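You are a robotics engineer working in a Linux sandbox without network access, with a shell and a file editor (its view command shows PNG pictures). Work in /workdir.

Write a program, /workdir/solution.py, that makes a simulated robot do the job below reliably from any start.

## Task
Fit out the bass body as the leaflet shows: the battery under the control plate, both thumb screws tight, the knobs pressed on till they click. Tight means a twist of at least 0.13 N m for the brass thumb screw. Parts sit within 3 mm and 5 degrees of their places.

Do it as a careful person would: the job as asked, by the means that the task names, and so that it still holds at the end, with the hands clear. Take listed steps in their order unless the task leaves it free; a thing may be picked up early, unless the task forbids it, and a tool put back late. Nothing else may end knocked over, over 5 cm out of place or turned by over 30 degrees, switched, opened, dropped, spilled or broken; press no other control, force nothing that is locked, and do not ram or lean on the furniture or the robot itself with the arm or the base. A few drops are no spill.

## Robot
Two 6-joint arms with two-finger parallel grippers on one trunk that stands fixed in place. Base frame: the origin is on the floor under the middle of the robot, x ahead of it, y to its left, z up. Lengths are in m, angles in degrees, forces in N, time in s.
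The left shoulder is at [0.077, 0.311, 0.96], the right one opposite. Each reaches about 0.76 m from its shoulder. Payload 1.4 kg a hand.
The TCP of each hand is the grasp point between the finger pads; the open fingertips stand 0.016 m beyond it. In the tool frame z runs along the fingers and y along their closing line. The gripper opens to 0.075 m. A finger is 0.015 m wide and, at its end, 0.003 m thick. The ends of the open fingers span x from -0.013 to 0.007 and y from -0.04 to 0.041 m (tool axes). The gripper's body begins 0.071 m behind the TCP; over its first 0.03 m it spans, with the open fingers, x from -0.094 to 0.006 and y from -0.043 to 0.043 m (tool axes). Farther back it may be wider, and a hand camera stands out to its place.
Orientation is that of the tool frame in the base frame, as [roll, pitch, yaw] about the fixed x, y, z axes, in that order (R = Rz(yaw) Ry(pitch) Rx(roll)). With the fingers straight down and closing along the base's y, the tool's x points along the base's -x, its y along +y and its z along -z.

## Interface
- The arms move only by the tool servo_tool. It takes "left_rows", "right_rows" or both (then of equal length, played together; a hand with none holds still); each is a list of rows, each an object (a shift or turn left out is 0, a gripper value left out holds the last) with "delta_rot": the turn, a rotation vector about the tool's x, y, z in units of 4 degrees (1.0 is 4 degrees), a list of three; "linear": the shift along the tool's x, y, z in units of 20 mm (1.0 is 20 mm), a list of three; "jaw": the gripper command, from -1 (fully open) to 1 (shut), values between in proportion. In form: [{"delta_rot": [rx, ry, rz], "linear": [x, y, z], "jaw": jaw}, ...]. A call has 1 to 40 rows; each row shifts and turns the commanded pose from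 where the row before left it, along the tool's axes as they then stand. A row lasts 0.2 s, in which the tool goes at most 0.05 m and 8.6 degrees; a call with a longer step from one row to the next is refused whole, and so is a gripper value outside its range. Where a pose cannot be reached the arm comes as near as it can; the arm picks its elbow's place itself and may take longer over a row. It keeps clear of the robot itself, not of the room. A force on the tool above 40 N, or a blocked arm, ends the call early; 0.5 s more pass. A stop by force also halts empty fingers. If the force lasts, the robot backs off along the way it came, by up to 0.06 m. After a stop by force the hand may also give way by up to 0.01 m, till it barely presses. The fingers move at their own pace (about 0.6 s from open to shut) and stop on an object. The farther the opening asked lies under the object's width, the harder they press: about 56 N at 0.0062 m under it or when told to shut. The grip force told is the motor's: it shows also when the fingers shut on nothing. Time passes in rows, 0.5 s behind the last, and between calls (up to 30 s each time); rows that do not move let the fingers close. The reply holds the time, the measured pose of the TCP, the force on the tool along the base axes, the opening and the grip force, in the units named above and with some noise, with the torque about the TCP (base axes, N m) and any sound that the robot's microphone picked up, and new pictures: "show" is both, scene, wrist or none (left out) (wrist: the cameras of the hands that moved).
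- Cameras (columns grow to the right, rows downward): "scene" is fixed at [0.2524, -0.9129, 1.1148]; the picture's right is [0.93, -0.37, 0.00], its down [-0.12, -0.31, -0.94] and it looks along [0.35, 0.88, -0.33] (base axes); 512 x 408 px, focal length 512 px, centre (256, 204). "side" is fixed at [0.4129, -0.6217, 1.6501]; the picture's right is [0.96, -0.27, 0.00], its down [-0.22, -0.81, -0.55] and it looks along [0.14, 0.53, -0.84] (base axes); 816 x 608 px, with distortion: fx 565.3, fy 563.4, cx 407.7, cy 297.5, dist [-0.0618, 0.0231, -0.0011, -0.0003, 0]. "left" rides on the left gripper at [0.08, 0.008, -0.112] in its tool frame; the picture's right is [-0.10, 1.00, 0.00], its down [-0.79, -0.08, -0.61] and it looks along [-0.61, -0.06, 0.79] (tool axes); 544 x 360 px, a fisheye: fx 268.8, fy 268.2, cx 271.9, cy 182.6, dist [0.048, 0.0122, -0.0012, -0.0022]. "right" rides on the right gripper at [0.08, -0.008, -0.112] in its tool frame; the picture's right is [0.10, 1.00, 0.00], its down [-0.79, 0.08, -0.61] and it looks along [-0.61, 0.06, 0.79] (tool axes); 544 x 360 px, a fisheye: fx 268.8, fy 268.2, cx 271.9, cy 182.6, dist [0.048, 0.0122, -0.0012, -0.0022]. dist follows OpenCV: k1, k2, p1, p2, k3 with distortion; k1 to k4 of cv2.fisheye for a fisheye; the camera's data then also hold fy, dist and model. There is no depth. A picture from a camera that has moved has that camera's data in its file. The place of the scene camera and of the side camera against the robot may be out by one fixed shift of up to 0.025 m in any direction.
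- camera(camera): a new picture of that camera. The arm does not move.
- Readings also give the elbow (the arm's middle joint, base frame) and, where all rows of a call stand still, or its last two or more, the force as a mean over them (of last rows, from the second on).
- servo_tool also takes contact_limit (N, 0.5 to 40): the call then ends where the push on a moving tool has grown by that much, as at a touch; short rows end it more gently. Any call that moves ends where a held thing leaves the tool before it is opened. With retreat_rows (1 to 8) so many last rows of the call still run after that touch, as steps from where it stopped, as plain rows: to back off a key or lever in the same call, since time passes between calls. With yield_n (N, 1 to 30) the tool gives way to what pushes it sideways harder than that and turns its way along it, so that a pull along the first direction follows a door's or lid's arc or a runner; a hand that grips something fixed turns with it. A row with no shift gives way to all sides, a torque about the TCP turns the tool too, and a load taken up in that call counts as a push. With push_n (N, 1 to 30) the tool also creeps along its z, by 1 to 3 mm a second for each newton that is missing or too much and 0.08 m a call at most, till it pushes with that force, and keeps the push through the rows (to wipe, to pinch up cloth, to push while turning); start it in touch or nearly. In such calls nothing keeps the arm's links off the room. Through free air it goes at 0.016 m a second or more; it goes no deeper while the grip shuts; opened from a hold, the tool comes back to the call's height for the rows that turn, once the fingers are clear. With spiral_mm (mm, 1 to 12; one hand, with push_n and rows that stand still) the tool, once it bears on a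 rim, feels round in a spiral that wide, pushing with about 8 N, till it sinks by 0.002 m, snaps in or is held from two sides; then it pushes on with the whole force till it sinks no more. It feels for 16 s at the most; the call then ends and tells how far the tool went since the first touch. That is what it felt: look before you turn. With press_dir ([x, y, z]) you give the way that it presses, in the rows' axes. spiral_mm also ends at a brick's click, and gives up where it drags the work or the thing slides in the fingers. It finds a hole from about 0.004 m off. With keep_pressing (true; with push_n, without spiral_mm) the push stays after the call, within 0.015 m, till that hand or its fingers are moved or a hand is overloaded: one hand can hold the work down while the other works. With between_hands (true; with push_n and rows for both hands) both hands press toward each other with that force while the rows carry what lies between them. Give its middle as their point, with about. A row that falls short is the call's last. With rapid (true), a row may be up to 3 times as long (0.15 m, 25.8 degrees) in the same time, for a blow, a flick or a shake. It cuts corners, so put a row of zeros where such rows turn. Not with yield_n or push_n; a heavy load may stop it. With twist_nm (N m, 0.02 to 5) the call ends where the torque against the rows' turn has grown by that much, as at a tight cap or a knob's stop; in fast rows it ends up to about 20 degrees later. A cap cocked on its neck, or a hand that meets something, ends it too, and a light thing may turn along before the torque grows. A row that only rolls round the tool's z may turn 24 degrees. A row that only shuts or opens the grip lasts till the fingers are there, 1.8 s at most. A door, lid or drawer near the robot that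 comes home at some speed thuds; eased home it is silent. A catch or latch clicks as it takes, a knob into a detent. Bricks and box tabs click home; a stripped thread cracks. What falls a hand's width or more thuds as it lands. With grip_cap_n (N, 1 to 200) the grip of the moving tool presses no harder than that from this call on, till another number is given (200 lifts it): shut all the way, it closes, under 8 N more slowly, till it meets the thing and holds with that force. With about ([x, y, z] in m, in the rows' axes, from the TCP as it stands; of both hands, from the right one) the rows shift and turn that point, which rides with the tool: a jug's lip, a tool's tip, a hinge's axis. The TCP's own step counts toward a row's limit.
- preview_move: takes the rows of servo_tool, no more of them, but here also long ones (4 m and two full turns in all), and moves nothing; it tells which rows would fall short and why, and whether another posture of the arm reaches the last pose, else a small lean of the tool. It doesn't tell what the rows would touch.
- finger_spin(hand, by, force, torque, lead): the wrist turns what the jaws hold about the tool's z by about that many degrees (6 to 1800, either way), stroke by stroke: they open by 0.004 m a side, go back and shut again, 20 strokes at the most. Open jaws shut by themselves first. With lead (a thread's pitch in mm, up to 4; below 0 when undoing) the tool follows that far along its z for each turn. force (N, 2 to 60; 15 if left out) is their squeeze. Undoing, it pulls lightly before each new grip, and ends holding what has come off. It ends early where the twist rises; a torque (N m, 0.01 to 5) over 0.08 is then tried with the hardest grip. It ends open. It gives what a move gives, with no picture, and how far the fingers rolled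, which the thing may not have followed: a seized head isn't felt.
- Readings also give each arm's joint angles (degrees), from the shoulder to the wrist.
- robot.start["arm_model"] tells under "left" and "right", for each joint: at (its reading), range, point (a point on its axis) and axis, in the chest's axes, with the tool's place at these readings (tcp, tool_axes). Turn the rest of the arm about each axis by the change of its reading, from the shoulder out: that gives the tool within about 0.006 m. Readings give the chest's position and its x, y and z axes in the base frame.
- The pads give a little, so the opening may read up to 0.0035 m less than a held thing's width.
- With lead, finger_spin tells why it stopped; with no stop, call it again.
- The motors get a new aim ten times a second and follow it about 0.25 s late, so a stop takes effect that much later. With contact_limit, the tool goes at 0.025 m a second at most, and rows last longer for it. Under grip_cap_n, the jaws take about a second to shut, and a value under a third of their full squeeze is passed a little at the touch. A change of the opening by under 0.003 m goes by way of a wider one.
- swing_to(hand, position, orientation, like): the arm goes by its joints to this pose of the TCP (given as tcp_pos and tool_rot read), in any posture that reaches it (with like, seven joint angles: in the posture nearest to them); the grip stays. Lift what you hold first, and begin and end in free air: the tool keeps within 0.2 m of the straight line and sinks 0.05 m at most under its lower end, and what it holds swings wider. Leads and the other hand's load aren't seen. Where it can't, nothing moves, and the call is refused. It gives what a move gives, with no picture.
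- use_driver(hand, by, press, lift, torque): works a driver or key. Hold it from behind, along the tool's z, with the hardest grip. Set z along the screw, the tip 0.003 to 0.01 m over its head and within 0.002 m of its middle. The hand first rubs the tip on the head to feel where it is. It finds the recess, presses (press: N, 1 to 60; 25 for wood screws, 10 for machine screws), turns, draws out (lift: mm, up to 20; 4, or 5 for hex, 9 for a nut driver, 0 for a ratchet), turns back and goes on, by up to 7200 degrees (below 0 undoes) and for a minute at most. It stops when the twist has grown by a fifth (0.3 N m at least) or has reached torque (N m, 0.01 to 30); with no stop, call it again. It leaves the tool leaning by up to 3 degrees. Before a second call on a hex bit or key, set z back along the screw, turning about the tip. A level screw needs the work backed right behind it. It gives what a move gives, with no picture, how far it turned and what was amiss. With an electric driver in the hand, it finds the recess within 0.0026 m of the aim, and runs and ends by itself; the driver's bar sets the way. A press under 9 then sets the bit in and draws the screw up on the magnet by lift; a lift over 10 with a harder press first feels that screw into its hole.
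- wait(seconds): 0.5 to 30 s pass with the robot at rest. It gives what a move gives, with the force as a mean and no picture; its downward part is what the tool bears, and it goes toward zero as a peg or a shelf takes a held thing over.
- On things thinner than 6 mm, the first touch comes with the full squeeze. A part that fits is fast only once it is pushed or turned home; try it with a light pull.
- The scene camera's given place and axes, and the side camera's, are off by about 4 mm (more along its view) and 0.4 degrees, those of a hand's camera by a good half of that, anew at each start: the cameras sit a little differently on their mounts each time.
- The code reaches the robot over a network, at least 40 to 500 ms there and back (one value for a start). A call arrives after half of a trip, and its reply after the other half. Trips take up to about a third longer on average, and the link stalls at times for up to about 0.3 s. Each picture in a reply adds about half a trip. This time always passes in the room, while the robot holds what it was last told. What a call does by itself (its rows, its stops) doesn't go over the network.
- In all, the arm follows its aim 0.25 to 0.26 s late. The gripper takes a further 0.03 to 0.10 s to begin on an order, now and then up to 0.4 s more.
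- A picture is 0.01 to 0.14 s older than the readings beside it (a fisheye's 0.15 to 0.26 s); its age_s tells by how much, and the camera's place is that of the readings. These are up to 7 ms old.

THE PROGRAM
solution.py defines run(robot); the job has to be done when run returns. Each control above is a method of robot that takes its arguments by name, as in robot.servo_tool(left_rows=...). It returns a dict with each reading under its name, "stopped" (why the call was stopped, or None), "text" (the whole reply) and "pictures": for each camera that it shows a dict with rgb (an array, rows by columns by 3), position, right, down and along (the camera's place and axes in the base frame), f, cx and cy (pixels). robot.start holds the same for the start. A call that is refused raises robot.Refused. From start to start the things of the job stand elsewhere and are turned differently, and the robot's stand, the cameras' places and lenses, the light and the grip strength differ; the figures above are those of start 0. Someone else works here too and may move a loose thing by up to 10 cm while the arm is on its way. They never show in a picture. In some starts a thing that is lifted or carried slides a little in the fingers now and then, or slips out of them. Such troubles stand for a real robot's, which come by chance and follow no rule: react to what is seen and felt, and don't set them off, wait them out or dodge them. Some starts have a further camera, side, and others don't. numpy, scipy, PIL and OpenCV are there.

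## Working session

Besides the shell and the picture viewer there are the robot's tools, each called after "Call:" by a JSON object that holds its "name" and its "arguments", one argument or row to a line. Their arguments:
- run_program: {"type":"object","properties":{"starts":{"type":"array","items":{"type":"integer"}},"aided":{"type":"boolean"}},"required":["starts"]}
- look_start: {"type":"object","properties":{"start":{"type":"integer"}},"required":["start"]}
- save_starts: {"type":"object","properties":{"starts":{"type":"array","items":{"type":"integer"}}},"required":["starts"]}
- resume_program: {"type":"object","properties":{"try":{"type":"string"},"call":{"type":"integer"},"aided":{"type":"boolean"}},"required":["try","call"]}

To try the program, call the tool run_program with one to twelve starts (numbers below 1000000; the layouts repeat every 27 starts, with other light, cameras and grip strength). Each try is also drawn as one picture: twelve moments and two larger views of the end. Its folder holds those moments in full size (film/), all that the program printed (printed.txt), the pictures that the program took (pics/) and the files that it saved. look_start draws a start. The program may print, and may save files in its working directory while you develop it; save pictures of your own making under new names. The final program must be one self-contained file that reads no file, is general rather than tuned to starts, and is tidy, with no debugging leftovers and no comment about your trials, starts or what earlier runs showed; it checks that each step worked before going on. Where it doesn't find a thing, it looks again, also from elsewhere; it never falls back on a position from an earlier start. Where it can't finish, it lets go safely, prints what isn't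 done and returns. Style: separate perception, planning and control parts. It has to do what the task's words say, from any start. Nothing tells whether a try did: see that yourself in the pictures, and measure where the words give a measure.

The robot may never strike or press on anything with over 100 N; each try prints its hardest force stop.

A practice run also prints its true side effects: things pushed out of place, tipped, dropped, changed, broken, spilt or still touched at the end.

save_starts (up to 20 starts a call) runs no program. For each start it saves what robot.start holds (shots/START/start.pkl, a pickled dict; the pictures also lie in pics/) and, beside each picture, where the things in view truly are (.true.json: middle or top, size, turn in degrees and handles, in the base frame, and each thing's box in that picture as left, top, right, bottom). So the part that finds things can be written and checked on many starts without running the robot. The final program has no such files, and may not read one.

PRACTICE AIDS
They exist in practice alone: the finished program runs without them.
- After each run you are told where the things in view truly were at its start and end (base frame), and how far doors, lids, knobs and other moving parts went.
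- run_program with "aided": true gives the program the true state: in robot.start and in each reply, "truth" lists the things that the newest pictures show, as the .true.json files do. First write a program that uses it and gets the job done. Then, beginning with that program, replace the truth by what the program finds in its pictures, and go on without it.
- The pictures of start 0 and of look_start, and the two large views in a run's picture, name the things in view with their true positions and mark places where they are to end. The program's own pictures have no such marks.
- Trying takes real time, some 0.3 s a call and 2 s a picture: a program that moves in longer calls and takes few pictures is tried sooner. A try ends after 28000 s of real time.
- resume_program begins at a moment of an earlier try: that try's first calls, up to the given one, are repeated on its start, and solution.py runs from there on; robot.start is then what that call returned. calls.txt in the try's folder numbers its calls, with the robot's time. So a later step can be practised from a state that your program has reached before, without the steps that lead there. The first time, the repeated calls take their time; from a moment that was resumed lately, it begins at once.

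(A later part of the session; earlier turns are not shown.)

View /workdir/v/a.png

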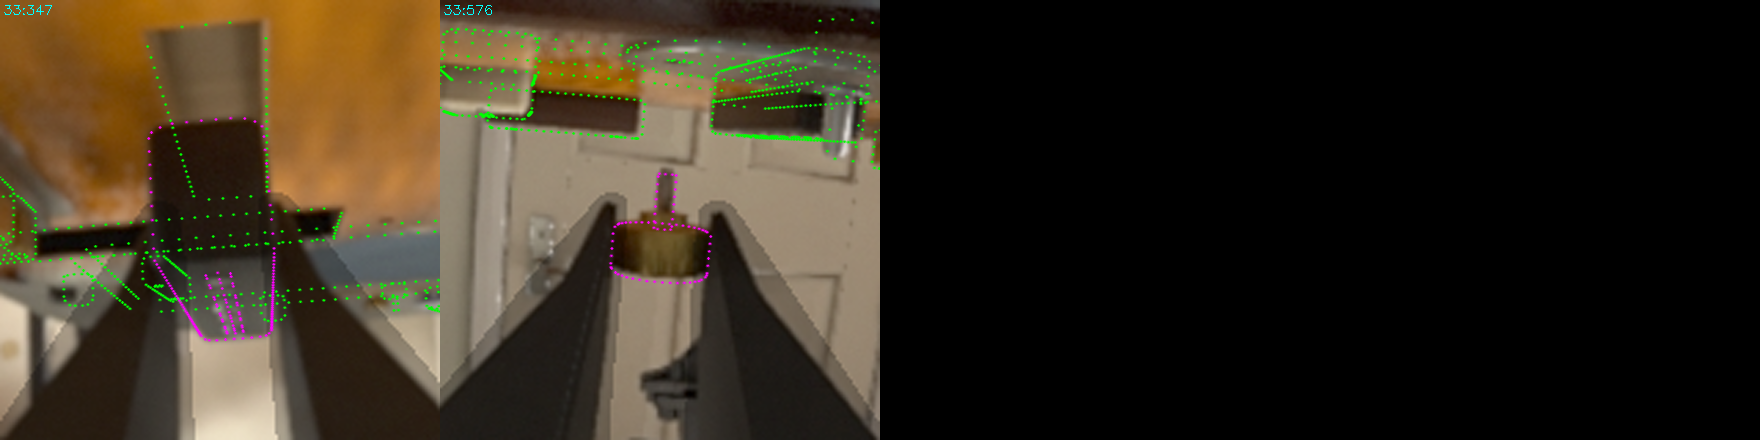

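```bash
cd /workdir && ls && ls src dev && wc -l src/* && cat src/60_control.py src/65_skills.py
```

```text
__pycache__
build.py
dev
e.py
ed.py
pics
plan.sh
pp
runs
shots
solution.py
src
src_015
src_017
src_019
start0
tr.py
tt
v
dev:
a1.py
a2.py
ba.pkl
ba.py
blk.py
cam0.py
col.py
crops.py
drift.py
e1.py
e2.py
ebase.py
ev.py
fing.py
fitconst.py
fitkin.py
fk2.py
geo.py
hist.py
hold1.py
kin0.py
lag.py
lg.py
meas.py
mkviews.py
mock.py
n.py
p1.py
p2.py
pk.py
pk2.py
rec.py
recal.py
ref.pkl
right.py
rp.py
sfm.py
sol.py
solve7.pkl
solve7.py
st.py
t0.py
tcal.py
tdet.py
tdet2.py
thold.py
tpl.py
tplan.py
trace.py
trev.py
views.pkl
x1.py
x2.py

src:
00_head.py
10_geometry.py
15_shapes.py
17_parts.py
20_arm_model.py
30_vision.py
35_calibration.py
40_parts_seen.py
45_world.py
50_planning.py
60_control.py
65_skills.py
70_job.py
    17 src/00_head.py
    84 src/10_geometry.py
    72 src/15_shapes.py
    79 src/17_parts.py
   104 src/20_arm_model.py
   154 src/30_vision.py
   223 src/35_calibration.py
   239 src/40_parts_seen.py
   192 src/45_world.py
   368 src/50_planning.py
   133 src/60_control.py
   221 src/65_skills.py
   204 src/70_job.py
  2090 total


# ======================================================================================================
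# Control: moving an arm
# ======================================================================================================

class Setback(Exception):
    """A step didn't work out; it can be tried anew."""


def eased(count):
    """Shares of a way, one for each row, that start and end gently."""
    return 0.5 - 0.5 * np.cos(np.pi * np.arange(1, count + 1) / count)[:, None]


def rows_between(first, second):
    """The rows that take the commanded pose from one pose to another."""
    distance, degrees = gap_between(first, second)
    shares = np.linspace(0, 1, 2 + int(max(distance / 0.048, degrees / 8.3)))
    poses = nudge(first, shares[:, None] * twist_between(first, second))
    return [{"linear": (step[:3, 3] / 0.02).tolist(),
             "delta_rot": (Rotation.from_matrix(step[:3, :3]).as_rotvec(degrees=True) / 4).tolist()}
            for step in invert(poses[:-1]) @ poses[1:]]


class Arm:
    """Moves one arm's tool to poses in the world.

    The soft joints come to rest off their aim, so the aim is kept beyond the goal by a twist, the trim."""

    def __init__(self, robot, world, hand):
        self.robot, self.world, self.hand, self.model = robot, world, hand, world.models[hand]
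        self.joints, self.travelled, self.sounds = np.zeros(6), np.zeros(6), []
        self.part = self.hold = None        # the part between the fingers, and its pose in the tool's frame
        self.note(robot.start)
        self.take_aim()

    @property
    def pose(self):
        return self.model.true_pose(self.joints)

    @property
    def gap(self):
        return self.reply[f"{self.hand}_finger_gap"]

    @property
    def load(self):
        return Part(self.part.kind, self.hold).pieces if self.part else []

    def note(self, reply):
        joints = self.model.read_joints(read_tool(reply, self.hand))
        self.travelled = self.travelled + np.abs(joints - self.joints)
        self.reply, self.joints = reply, joints
        self.sounds.append(str(reply.get("heard")))

    def take_aim(self):
        """Makes the commanded pose, which the robot doesn't report, the present one."""
        self.aim, self.trim = self.joints, np.zeros(6)
        if "commanded pose is now the measured one" not in self.reply["text"]:
            with contextlib.suppress(self.robot.Refused):
                self.note(self.robot.swing_to(hand=self.hand, position=self.reply[f"{self.hand}_tcp_pos"],
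                                              orientation=self.reply[f"{self.hand}_tool_rot"]))

    def play(self, aims, gap=None, **options):
        """Commands these joint readings, one to a row."""
        poses = self.model.read_pose(np.vstack([self.aim, aims]))
        rows = [row for pair in zip(poses, poses[1:]) for row in rows_between(*pair)]
        if gap is not None:
            rows[0]["jaw"] = float(1 - 2 * min(gap / FULL_GAP, 1))
        for first in range(0, len(rows), 40):
            self.note(self.robot.servo_tool(**{f"{self.hand}_rows": rows[first:first + 40]}, **options))
            stopped = self.reply["stopped"]
            if stopped or "out of reach" in self.reply["text"]:
                self.take_aim()
                self.world.doubt_fixtures()
                raise Setback(stopped or "the arm fell short of a pose")
        self.aim = aims[-1]

    def line(self, start, goal, speed):
        """The aims along a straight line from an aim to a pose."""
        origin = self.model.true_pose(start)
        twist = twist_between(origin, goal)
        count = int(1.5 + max(norm(twist[:3]) / (0.2 * speed), norm(twist[3:]) / 0.07))
        return self.model.joints_for(nudge(origin, eased(count) * twist))

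    def swing(self, start, goal):
        """The aims between two aims, with all joints turning evenly."""
        poses = self.model.read_pose(np.linspace(start, goal, 11))
        distance, degrees = 10 * np.max([gap_between(*pair) for pair in zip(poses, poses[1:])], 0)
        return start + eased(int(1.5 + max(distance / 0.028, degrees / 4.8, 18 * np.sqrt(distance)))) * (goal - start)

    def travel(self, goal, gap=None):
        """Goes up, across over all obstacles, and down to a pose."""
        over_start, over_goal = Planner(self.world).route(self.hand, self.pose, goal, self.load)
        up = self.line(self.aim, over_start, 0.08)
        across = self.swing(up[-1], self.model.joints_for(over_goal))
        self.play(np.vstack([up, across, self.line(across[-1], goal, 0.06)]), gap)
        self.trim = np.clip(0.7 * twist_between(self.pose, goal), -0.01, 0.01)

    def move(self, goal, speed=0.04):
        """Goes straight to a pose, and returns the twist that is still missing."""
        self.play(self.line(self.aim, nudge(goal, self.trim), speed))
        return twist_between(self.pose, goal)

    def follow(self, poses):
        self.play(self.model.joints_for(shift(*self.trim[:3]) @ poses))

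    def descend(self, goal, height, aside, above=1.5 * MM, rounds=2):
        """Comes down to a pose from a height over it, and returns the twist that is still missing.  It goes by steps
        and trims the aim after each, since the joints' friction then keeps its sign; and anew if it ends too far
        aside or above."""
        for again in range(rounds):
            if again:
                self.move(raised(goal, height + 6 * MM))
            for share in (0.7, 0.42, 0.2, 0.0):
                missing = self.move(raised(goal, share * height))
                if missing[2] < -8 * MM:
                    break
                if share:
                    self.trim = np.clip(self.trim + 0.7 * missing, -0.015, 0.015)
            missing = twist_between(self.pose, goal)
            if norm(missing[:2]) < aside and abs(missing[2]) < above:
                break
        return missing

    def stay(self, gap=None, **options):
        self.play(np.tile(self.aim, (2, 1)), gap, **options)

    def look(self):
        self.stay(show="wrist")
        self.world.calibration.note_travel(self.hand, self.travelled)
        self.travelled = np.zeros(6)
        return self.world.take_in(self.hand, self.reply["pictures"][self.hand], self.joints, self.gap, self.load)


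# ======================================================================================================
# Control: handling the parts
# ======================================================================================================

class Worker(Arm):
    """An arm with the skills that the job needs.  Each raises a Setback if it finds that it hasn't worked."""

    GENTLE_GRIP, FIRM_GRIP, FULL_GRIP = 6, 46, 200      # N
    EMPTY = 0.45 * MM       # the most that the gap reads with nothing in it
    TIGHT = 0.16            # N m on a thumb screw
    MOST_TRIM = np.repeat([0.07, 0.35], 3)      # in a push

    def park(self):
        side = np.sign(self.model.foot[1, 3])
        place = hand_pose((0.3, 0.5 * side, 0.93), 40 * side, 10)
        if gap_between(self.pose, place)[0] > 0.04:
            self.travel(place)

    def look_at(self, point, distance, roll=0.0, tilt=-15.0):
        """A view of a point, or None if the camera can't get there."""
        tool = Planner(self.world).viewpoint(self.hand, np.array(point), distance, roll, tilt)
        if tool is None:
            return None
        with self.heading_for(tool):
            self.travel(tool, FULL_GAP)
        return self.look()

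    @contextlib.contextmanager
    def heading_for(self, tool):
        """Lets later plans shun a tool pose if something goes wrong on the way to it or at it."""
        try:
            yield
        except Setback:
            self.world.mishaps.append(tool)
            raise

    def pick(self, part, transfer):
        gap = Planner(self.world, part).opening(self.hand, part.pose @ transfer.grasp, transfer.width)
        with self.heading_for(part.pose @ transfer.grasp):
            self.travel(raised(part.pose @ transfer.grasp, APPROACH), gap)
            if not self.world.confirm(part, self.look()):
                raise Setback("it is no longer where it was")
            missing = self.descend(part.pose @ transfer.grasp, APPROACH, 2 * MM, rounds=3)
            if norm(missing[:3]) > 5 * MM:
                raise Setback("the fingers didn't get down beside it")
            self.stay(0.0, grip_cap_n=self.GENTLE_GRIP)
            planned = invert(transfer.grasp)
            hold = nudge(planned, twist_between(planned, invert(self.pose) @ part.pose) * (1, 0, 1, 0, 1, 0))
            if not transfer.pinch:
                self.stay(0.0, grip_cap_n=self.FULL_GRIP)
            holds = transfer.pinch or transfer.width - 4.5 * MM < self.gap < max(transfer.width + 1.5 * MM, 13 * MM)
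            if not (holds and self.lift_off()):
                self.stay(gap)
                raise Setback("the fingers didn't get hold of it")
        self.world.parts.remove(part)
        self.part, self.hold = part, hold
        if transfer.pinch:
            self.stay(0.0, grip_cap_n=self.FULL_GRIP)
            self.world.doubt_fixtures()

    def lift_off(self):
        """Lifts the shut fingers a little, and returns whether they have come free with something between them."""
        start = self.pose
        if self.move(raised(start, APPROACH))[2] > APPROACH - 3 * MM:
            self.move(start)
            return False
        return self.gap > self.EMPTY

    def check_grip(self):
        if self.gap < self.EMPTY:
            raise Setback("it has slipped out of the fingers")

    def release(self):
        """Opens the fingers and draws them up from the part, which then belongs to the world again."""
        part, part.pose = self.part, self.pose @ self.hold
        self.move(self.pose)
        self.stay(Planner(self.world).opening(self.hand, raised(self.pose, 2 * MM), self.gap + 1.5 * MM))
        self.part = None
        self.world.parts.append(part)
        self.move(raised(self.pose, APPROACH + 5 * MM))

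    def set_down(self, place):
        part, goal = self.part, place @ invert(self.hold)
        with self.heading_for(goal):
            self.travel(raised(goal, APPROACH))
        self.check_grip()
        self.descend(raised(goal, 4 * MM), APPROACH - 4 * MM, 3 * MM, rounds=1)
        self.move(raised(goal, -3 * MM), speed=0.02)
        self.release()
        part.pose = make_pose(place[:3, :3], (*part.pose[:2, 3], place[2, 3]))

    def push(self, push):
        """Makes a push, and returns the level way that the fingertips have gone."""
        with self.heading_for(push.tool):
            self.travel(raised(push.tool, APPROACH), 0.0)
            self.look()
            self.descend(raised(push.tool, 3 * MM), APPROACH, 2 * MM)
            self.world.doubt_fixtures()
            for share in np.linspace(0, 1, 2 + int(norm(push.way) / 0.015)):
                missing = self.move(shift(*share * push.way) @ raised(push.tool, -push.press), speed=0.025)
                self.trim = np.clip(self.trim + 0.6 * missing * (1, 1, 0, 1, 1, 1), -self.MOST_TRIM, self.MOST_TRIM)
            gone = apply(self.pose, FINGERTIPS) - apply(push.tool, FINGERTIPS)
            self.trim = np.zeros(6)
            self.move(shift(*gone - 3 * MM * unit(push.way)) @ raised(push.tool, 5 * MM))
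            self.move(raised(self.pose, APPROACH + 5 * MM))
        return gone * (1, 1, 0)

    def sight_hold(self, expected):
        """Measures the held part's pose in the fingers.  Returned is the pose to expect next, which is another one
        only if the part has slid."""
        view, tool = self.look(), self.pose
        self.check_grip()
        if self.world.body.missing:
            raise Setback("the body isn't where it was")
        self.world.sight_plate(view)
        freedoms = [leeway_in_hand(tool, *spreads) for spreads in ((1, 0.7), (3, 0.7), (3, 5))]
        pose, slid = better_fit(self.part.kind, tool @ expected, [view], *freedoms)
        self.hold = invert(tool) @ pose
        return self.hold if slid else expected

    def insert(self, transfer):
        """Lowers the held part into its seat, trying ever farther round the middle until it goes in."""
        part, kind, expected, pecks = self.part, self.part.kind, self.hold, Pecks(self.part.kind)
        in_seat = invert(self.world.seat_pose(kind, transfer.seat)) @ transfer.target
        clear = (kind.entry + 3.5) * MM
        hover = max(clear + 0.016, BODY_TOP + 0.015 - apply(transfer.target, kind.corners)[:, 2].min())
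        with self.heading_for(transfer.target @ transfer.grasp):
            self.travel(raised(transfer.target @ invert(self.hold), hover))
            for offset in pecks.offsets():
                expected = self.sight_hold(expected)
                goal = shift(*offset) @ self.world.seat_pose(kind, transfer.seat) @ in_seat @ invert(self.hold)
                self.descend(raised(goal, clear), hover - clear, 0.9 * MM, above=3 * MM)
                if any(pecks.went_in(offset, height) for height in self.feel_about(goal, clear + MM)):
                    break
                self.move(raised(goal, hover + 4 * MM))
            else:
                raise Setback("it doesn't go into its seat")
        self.press_home(goal, until_click=kind is KNOB)
        self.release()
        if not self.world.confirm_seat(part, transfer.seat, self.look()):
            raise Setback("it doesn't sit in its seat")
        if kind is SCREW:
            self.tighten(part)
        part.seat = transfer.seat

    def feel_about(self, goal, highest):
        """Pushes down toward a pose and then, unless it stands too high, rubs round in growing circles, of which the
        joints' friction passes on only a part.  Gives the height above the pose after each of these."""
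        self.move(raised(goal, -7 * MM), speed=0.016)
        yield (height := self.pose[2, 3] - goal[2, 3])
        for diameter in (9, 12, 16) if height < highest else ():
            ring = circle(diameter, -7)[::2]
            self.play(self.model.joints_for(nudge(goal, self.trim + np.pad(ring, ((0, 0), (0, 3))))))
            yield self.pose[2, 3] - goal[2, 3]

    def press_home(self, goal, until_click):
        """Presses by aiming below the seat; the soft joints turn that into a few newtons for each centimetre."""
        first = len(self.sounds) - 1
        for depth in (0.012, 0.02, 0.03, 0.04):
            self.move(raised(goal, -depth), speed=0.02)
            if not until_click or "snap" in " ".join(self.sounds[first:]):
                return
        raise Setback("it doesn't click")

    def tighten(self, screw):
        """Runs a thumb screw down until it is tight.  If the fingers lose its head, they look for it and go on."""
        self.world.doubt_fixtures()
        for _ in range(5):
            try:
                if self.run_down(screw):
                    return
                break
            except Setback as setback:
                print(f"{SCREW.name}: {setback}")
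            self.world.mishaps.append(self.pose)
            self.stay(SCREW_GAP)
            view = self.look_at(screw.pose[:3, 3], 0.18)
            if view and not self.world.confirm(screw, view):
                break
        raise Setback("it doesn't come tight")

    def run_down(self, screw):
        """Turns a thumb screw stroke by stroke, and returns whether it has come tight.  The pads then slip on its head,
        which limits the twist.  A first stroke in the air tells what the joints' friction adds to the reading."""
        stroke = Planner(self.world, screw).stroke(self.hand, screw.pose[:3, 3] + 7 * MM * Z)
        if stroke is None:
            raise Setback("the hand can't turn it")
        over, tight = raised(stroke, STROKE_LIFT + 4 * MM), 0
        self.travel(over[0], SCREW_GAP)
        idle = np.mean(list(self.twists_along(over)))
        for _ in range(0, 6500, STROKE_STEP * (len(stroke) - 1)):
            self.follow(over[::-1])
            self.grip_head(stroke[0])
            for twist in self.twists_along(raised(stroke, -3 * MM)):
                tight = tight + 1 if twist > idle + self.TIGHT else 0
                if tight == 3:
                    break
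            with contextlib.suppress(Setback):      # wound up by the twist, the wrist may be told short of its pose
                self.stay(SCREW_GAP)
            self.move(min(over, key=lambda pose: gap_between(pose, self.pose)[1]))
            if tight == 3:
                return True
        return False

    def twists_along(self, stroke):
        """Follows a stroke in short legs, and gives the torque about the vertical after each."""
        for leg in np.array_split(stroke[1:], round(len(stroke) / 3.4)):
            self.follow(leg)
            yield self.reply[f"{self.hand}_wrist_torque"][2]

    def grip_head(self, tool):
        for _ in range(3):
            self.descend(tool, STROKE_LIFT, 2.5 * MM, above=2.5 * MM)
            self.stay(0.0, grip_cap_n=self.FIRM_GRIP)
            if abs(self.gap - 0.019) < 3 * MM:
                return
            self.stay(SCREW_GAP)
            self.move(raised(tool, STROKE_LIFT + 4 * MM))
        raise Setback("the fingers don't find its head")
```

```bash
cd /workdir && cat src/70_job.py && cat ed.py build.py
```

```text
# ======================================================================================================
# The job
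# ======================================================================================================

class Job:
    # For the left hand: the point looked at, from the work area's middle; the camera's distance; its roll and tilt.
    SURVEY = [((-0.08, 0.0), 0.33, 0, 0), ((-0.11, 0.0), 0.25, -50, 0), ((-0.03, 0.15), 0.25, 40, 20),
              ((-0.03, 0.3), 0.3, 0, -15), ((-0.18, 0.3), 0.26, 60, -20), ((-0.23, 0.2), 0.27, 0, -15),
              ((0.16, 0.25), 0.27, 10, 25), ((0.04, 0.3), 0.25, -30, 25), ((-0.13, 0.45), 0.28, -40, -15)]
    NEEDS = {PLATE: BATTERY, SCREW: PLATE, KNOB: PLATE}
    SETBACKS_ALLOWED = 11       # for one seat

    def __init__(self, robot):
        self.world = World(robot.start)
        self.workers = {hand: Worker(robot, self.world, hand) for hand in HANDS}
        self.last_seen = {}

    def worker(self, hand):
        """A hand's worker, with the other arm out of its way."""
        for other in self.workers.values():
            if other.hand != hand:
                other.park()
        return self.workers[hand]

    def nearest_hand(self, point):
        return min(HANDS, key=lambda hand: self.world.models[hand].span(point))

    def scan(self, hand, point, distance, roll, tilt, side):
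        """Looks at a point of the table and notes the parts about it."""
        try:
            view = self.worker(hand).look_at((*point, TABLE + 0.02), distance, roll, tilt)
        except Setback as setback:
            print(f"a look was left out: {setback}")
            return
        if view and self.world.trays[hand].found:
            self.world.notice([view], side)

    def survey(self, hand):
        """Finds the body and the hand's tray, calibrates the arm against them, and notes the parts."""
        sign = 1 if hand == "left" else -1
        for offset in itertools.product((-0.11, -0.17, -0.03), (-0.05, -0.14, 0.05)):
            if not self.world.body.found:
                self.scan(hand, self.world.middle[:2] + offset, 0.33, 0, 0, hand)
        for offset in ((0, 0), (0.07, -0.07), (-0.07, 0.07)):
            for point, distance, roll, tilt in self.SURVEY:
                place = self.world.middle[:2] + np.add(point, offset) * (1, sign)
                self.scan(hand, place, distance, sign * roll, tilt, hand)
            if self.world.trays[hand].found:
                return True
        return False

    def search(self, kind):
        """Looks over the table, from where such a part was last seen outward, until one turns up."""
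        origin = self.last_seen.get(kind, self.world.trays[kind.side].pose)[:3, 3]
        points = self.world.middle + [(x, y, 0) for x in (-0.24, -0.05, 0.14) for y in np.arange(-0.48, 0.5, 0.16)]
        points = [origin] + sorted(points, key=lambda point: norm(point - origin))
        for roll, side in ((30, kind.side), (-50, None), (70, None)):
            for point in points:
                if self.world.loose(kind):
                    return
                if side in (None, self.nearest_hand(point)):
                    self.scan(self.nearest_hand(point), point[:2], 0.26 if side else 0.2, roll, -15, side)

    def inspect(self, part):
        """Looks at a part closely from two sides, and returns it as it is found."""
        point, kind = part.pose[:3, 3], part.kind
        self.last_seen[kind] = part.pose
        worker = self.worker(self.nearest_hand(point))
        worker.take_aim()
        turn_about = 25 * np.sin(2.0 * len(self.world.mishaps))
        views = [view for roll, tilt in ((-25, -15), (20, 25))
                 if (view := worker.look_at(point, 0.175 + 0.5 * kind.radius, roll + turn_about, tilt))]
        self.world.parts.remove(part)
        side = kind.side if worker.hand == kind.side and point[2] < BODY_TOP else None
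        for first in range(len(views)):
            self.world.notice(views[first:] + views[:first], side, [part])
        for found in self.world.loose(kind):
            if norm(found.pose[:3, 3] - point) < kind.radius + 0.01:
                if kind is not PLATE:
                    found.pose, _ = better_fit(kind, found.pose, views, leeway(1, 0.5, 0.5, 2), leeway(2, 3, 9, 3))
                return found
        self.world.mishaps.append(worker.pose)
        raise Setback("it isn't where it was seen")

    def make_room(self, part, seat):
        """Takes away the nearest other loose part, if one lies beside the seat that a part is meant for."""
        point = self.world.seat_pose(part.kind, seat)[:3, 3]
        others = {other: norm(other.pose[:3, 3] - point) for other in self.world.parts
                  if other.seat is None and other is not part and self.world.is_on_body(other)}
        if others:
            other, hand = self.inspect(min(others, key=others.get)), self.nearest_hand(point)
            if transfer := Planner(self.world, other).pinch(other, hand):
                self.worker(hand).pick(other, transfer)
                self.worker(hand).set_down(transfer.target)

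    def bring_home(self, part, seat):
        """Brings a part to a seat, setting it down on the way where it needs another grasp."""
        for _ in range(8):
            planner, hand = Planner(self.world, part), self.nearest_hand(part.pose[:3, 3])
            if np.isinf(planner.seat_cost(part.kind, seat)):
                self.make_room(part, seat)
                raise Setback("no grasp suits its seat")
            transfer = planner.transfer(part, seat)
            if not transfer and (drag := planner.drag(part, hand)):
                part.pose = shift(*self.worker(drag.hand).push(drag)) @ part.pose
                part = self.inspect(part)
                continue
            transfer = transfer or planner.pinch(part, hand)
            if not transfer:
                part.score -= 1
                raise Setback("no grasp brings it to its seat")
            worker = self.worker(transfer.hand)
            self.last_seen[part.kind] = part.pose
            worker.pick(part, transfer)
            if transfer.seat is not None:
                return worker.insert(transfer)
            worker.set_down(transfer.target)
            if transfer.pinch or part.kind is SCREW:
                part = self.inspect(part)
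        raise Setback("it needs too many grasps")

    def let_go(self):
        """After a setback: sets down what a hand still holds, and frees the fingers."""
        for worker in self.workers.values():
            if worker.part and worker.gap < worker.EMPTY:
                self.last_seen[worker.part.kind], worker.part = worker.pose, None
            for _ in range(3):
                if worker.part:
                    place = Planner(self.world).place_for(worker.hand, worker.part, invert(worker.hold), worker.gap + PICK_SPARE)
                    with contextlib.suppress(Setback):
                        worker.set_down(worker.part.pose if place is None else place)

    def fit_one(self, kind):
        """Fills the next seat.  A part that lies on the body is taken first, and one that couldn't be grasped last.
        Else far parts go to far seats, since the hand must lean alike at both."""
        seat, seats, model = next_seat(self.world, kind), self.world.free_seats(kind), self.world.models[kind.side]
        parts = sorted(self.world.loose(kind), key=lambda part: -part.score)[:len(seats)]
        parts.sort(key=lambda part: -model.span(part.pose[:3, 3]))
        part = min(parts, key=lambda part: (-min(part.score, 0), not self.world.is_on_body(part),
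                                            abs(parts.index(part) - seats.index(seat))))
        self.bring_home(self.inspect(part), seat)

    def fit_all(self, kind):
        setbacks = 0
        while self.world.free_seats(kind) and setbacks < self.SETBACKS_ALLOWED:
            self.search(kind)
            if not self.world.loose(kind):
                print(f"{kind.name}: none is to be found")
                return
            try:
                self.fit_one(kind)
                print(f"{kind.name}: fitted")
                setbacks = 0
            except Setback as setback:
                print(f"{kind.name}: {setback}")
                setbacks += 1
                self.let_go()
                if setbacks % 3 == 0 or self.world.body.missing:
                    self.survey(kind.side)

    def slide_body(self, goal):
        """Slides the body along its own x until it is abreast of a point, and returns whether it got there."""
        for attempts_left in reversed(range(5)):
            distance = apply(invert(self.world.body.pose), goal)[0]
            push = attempts_left and abs(distance) > 0.02 and Planner(self.world).slide(1.05 * distance)
            if not push:
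                return abs(distance) < 0.03
            try:
                gone = self.worker(push.hand).push(push)
                with self.world.body_moving():
                    self.world.body.place[:2] += (gone - 8 * MM * unit(gone))[:2]
            except Setback as setback:
                print(f"body: {setback}")
            self.world.calibration.loosen(self.world.body, (3 * MM, 3 * MM, 1.5))
            for roll in (0, -30, 30):
                self.scan(push.hand, apply(self.world.body.pose, 0.04 * X)[:2], 0.3, roll, 0, push.hand)

    def run(self):
        if not all(self.survey(hand) for hand in HANDS[::-1]):
            print("NOT DONE: the body or a tray wasn't found, so nothing is fitted")
            return
        origin = self.world.body.pose
        self.slide_body(apply(origin, pull_needed(self.world) * X))
        for kind in KINDS:
            if kind not in self.NEEDS or not self.world.free_seats(self.NEEDS[kind]):
                self.fit_all(kind)
        if not self.slide_body(origin[:3, 3]):
            print("NOT DONE: the body isn't back in its place")
        missing = [f"{len(seats)} x {kind.name}" for kind in KINDS if (seats := self.world.free_seats(kind))]
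        print("NOT DONE: " + ", ".join(missing) if missing else "All parts are fitted.")


def run(robot):
    job = Job(robot)
    try:
        job.run()
    except robot.Refused as refusal:
        print(f"NOT DONE: the robot refused a move: {refusal}")
        job.let_go()
    for worker in job.workers.values():
        with contextlib.suppress(Setback):
            worker.park()
def sub(f,a,b):
    import glob; f=glob.glob('/workdir/src/%s*'%f)[0] if isinstance(f,int) else f
    s=open(f).read(); assert s.count(a)==1,(f,a,s.count(a)); open(f,'w').write(s.replace(a,b))
def between(f,a,b,new):
    "replaces from marker a up to (not including) marker b (None = end)"
    import glob; f=glob.glob('/workdir/src/%s*'%f)[0] if isinstance(f,int) else f
    s=open(f).read(); i=s.index(a); j=s.index(b,i+1) if b else len(s); open(f,'w').write(s[:i]+new+s[j:])
"""python build.py [dev suffix files...] -> solution.py ; always writes dev/sol.py"""
import glob,sys
s=''.join(open(f).read() for f in sorted(glob.glob('/workdir/src/*.py')))
open('/workdir/dev/sol.py','w').write(s)
if sys.argv[1:]!=['-']:
    open('/workdir/solution.py','w').write(s+''.join('\n\n'+open(f).read() for f in sys.argv[1:]))
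```

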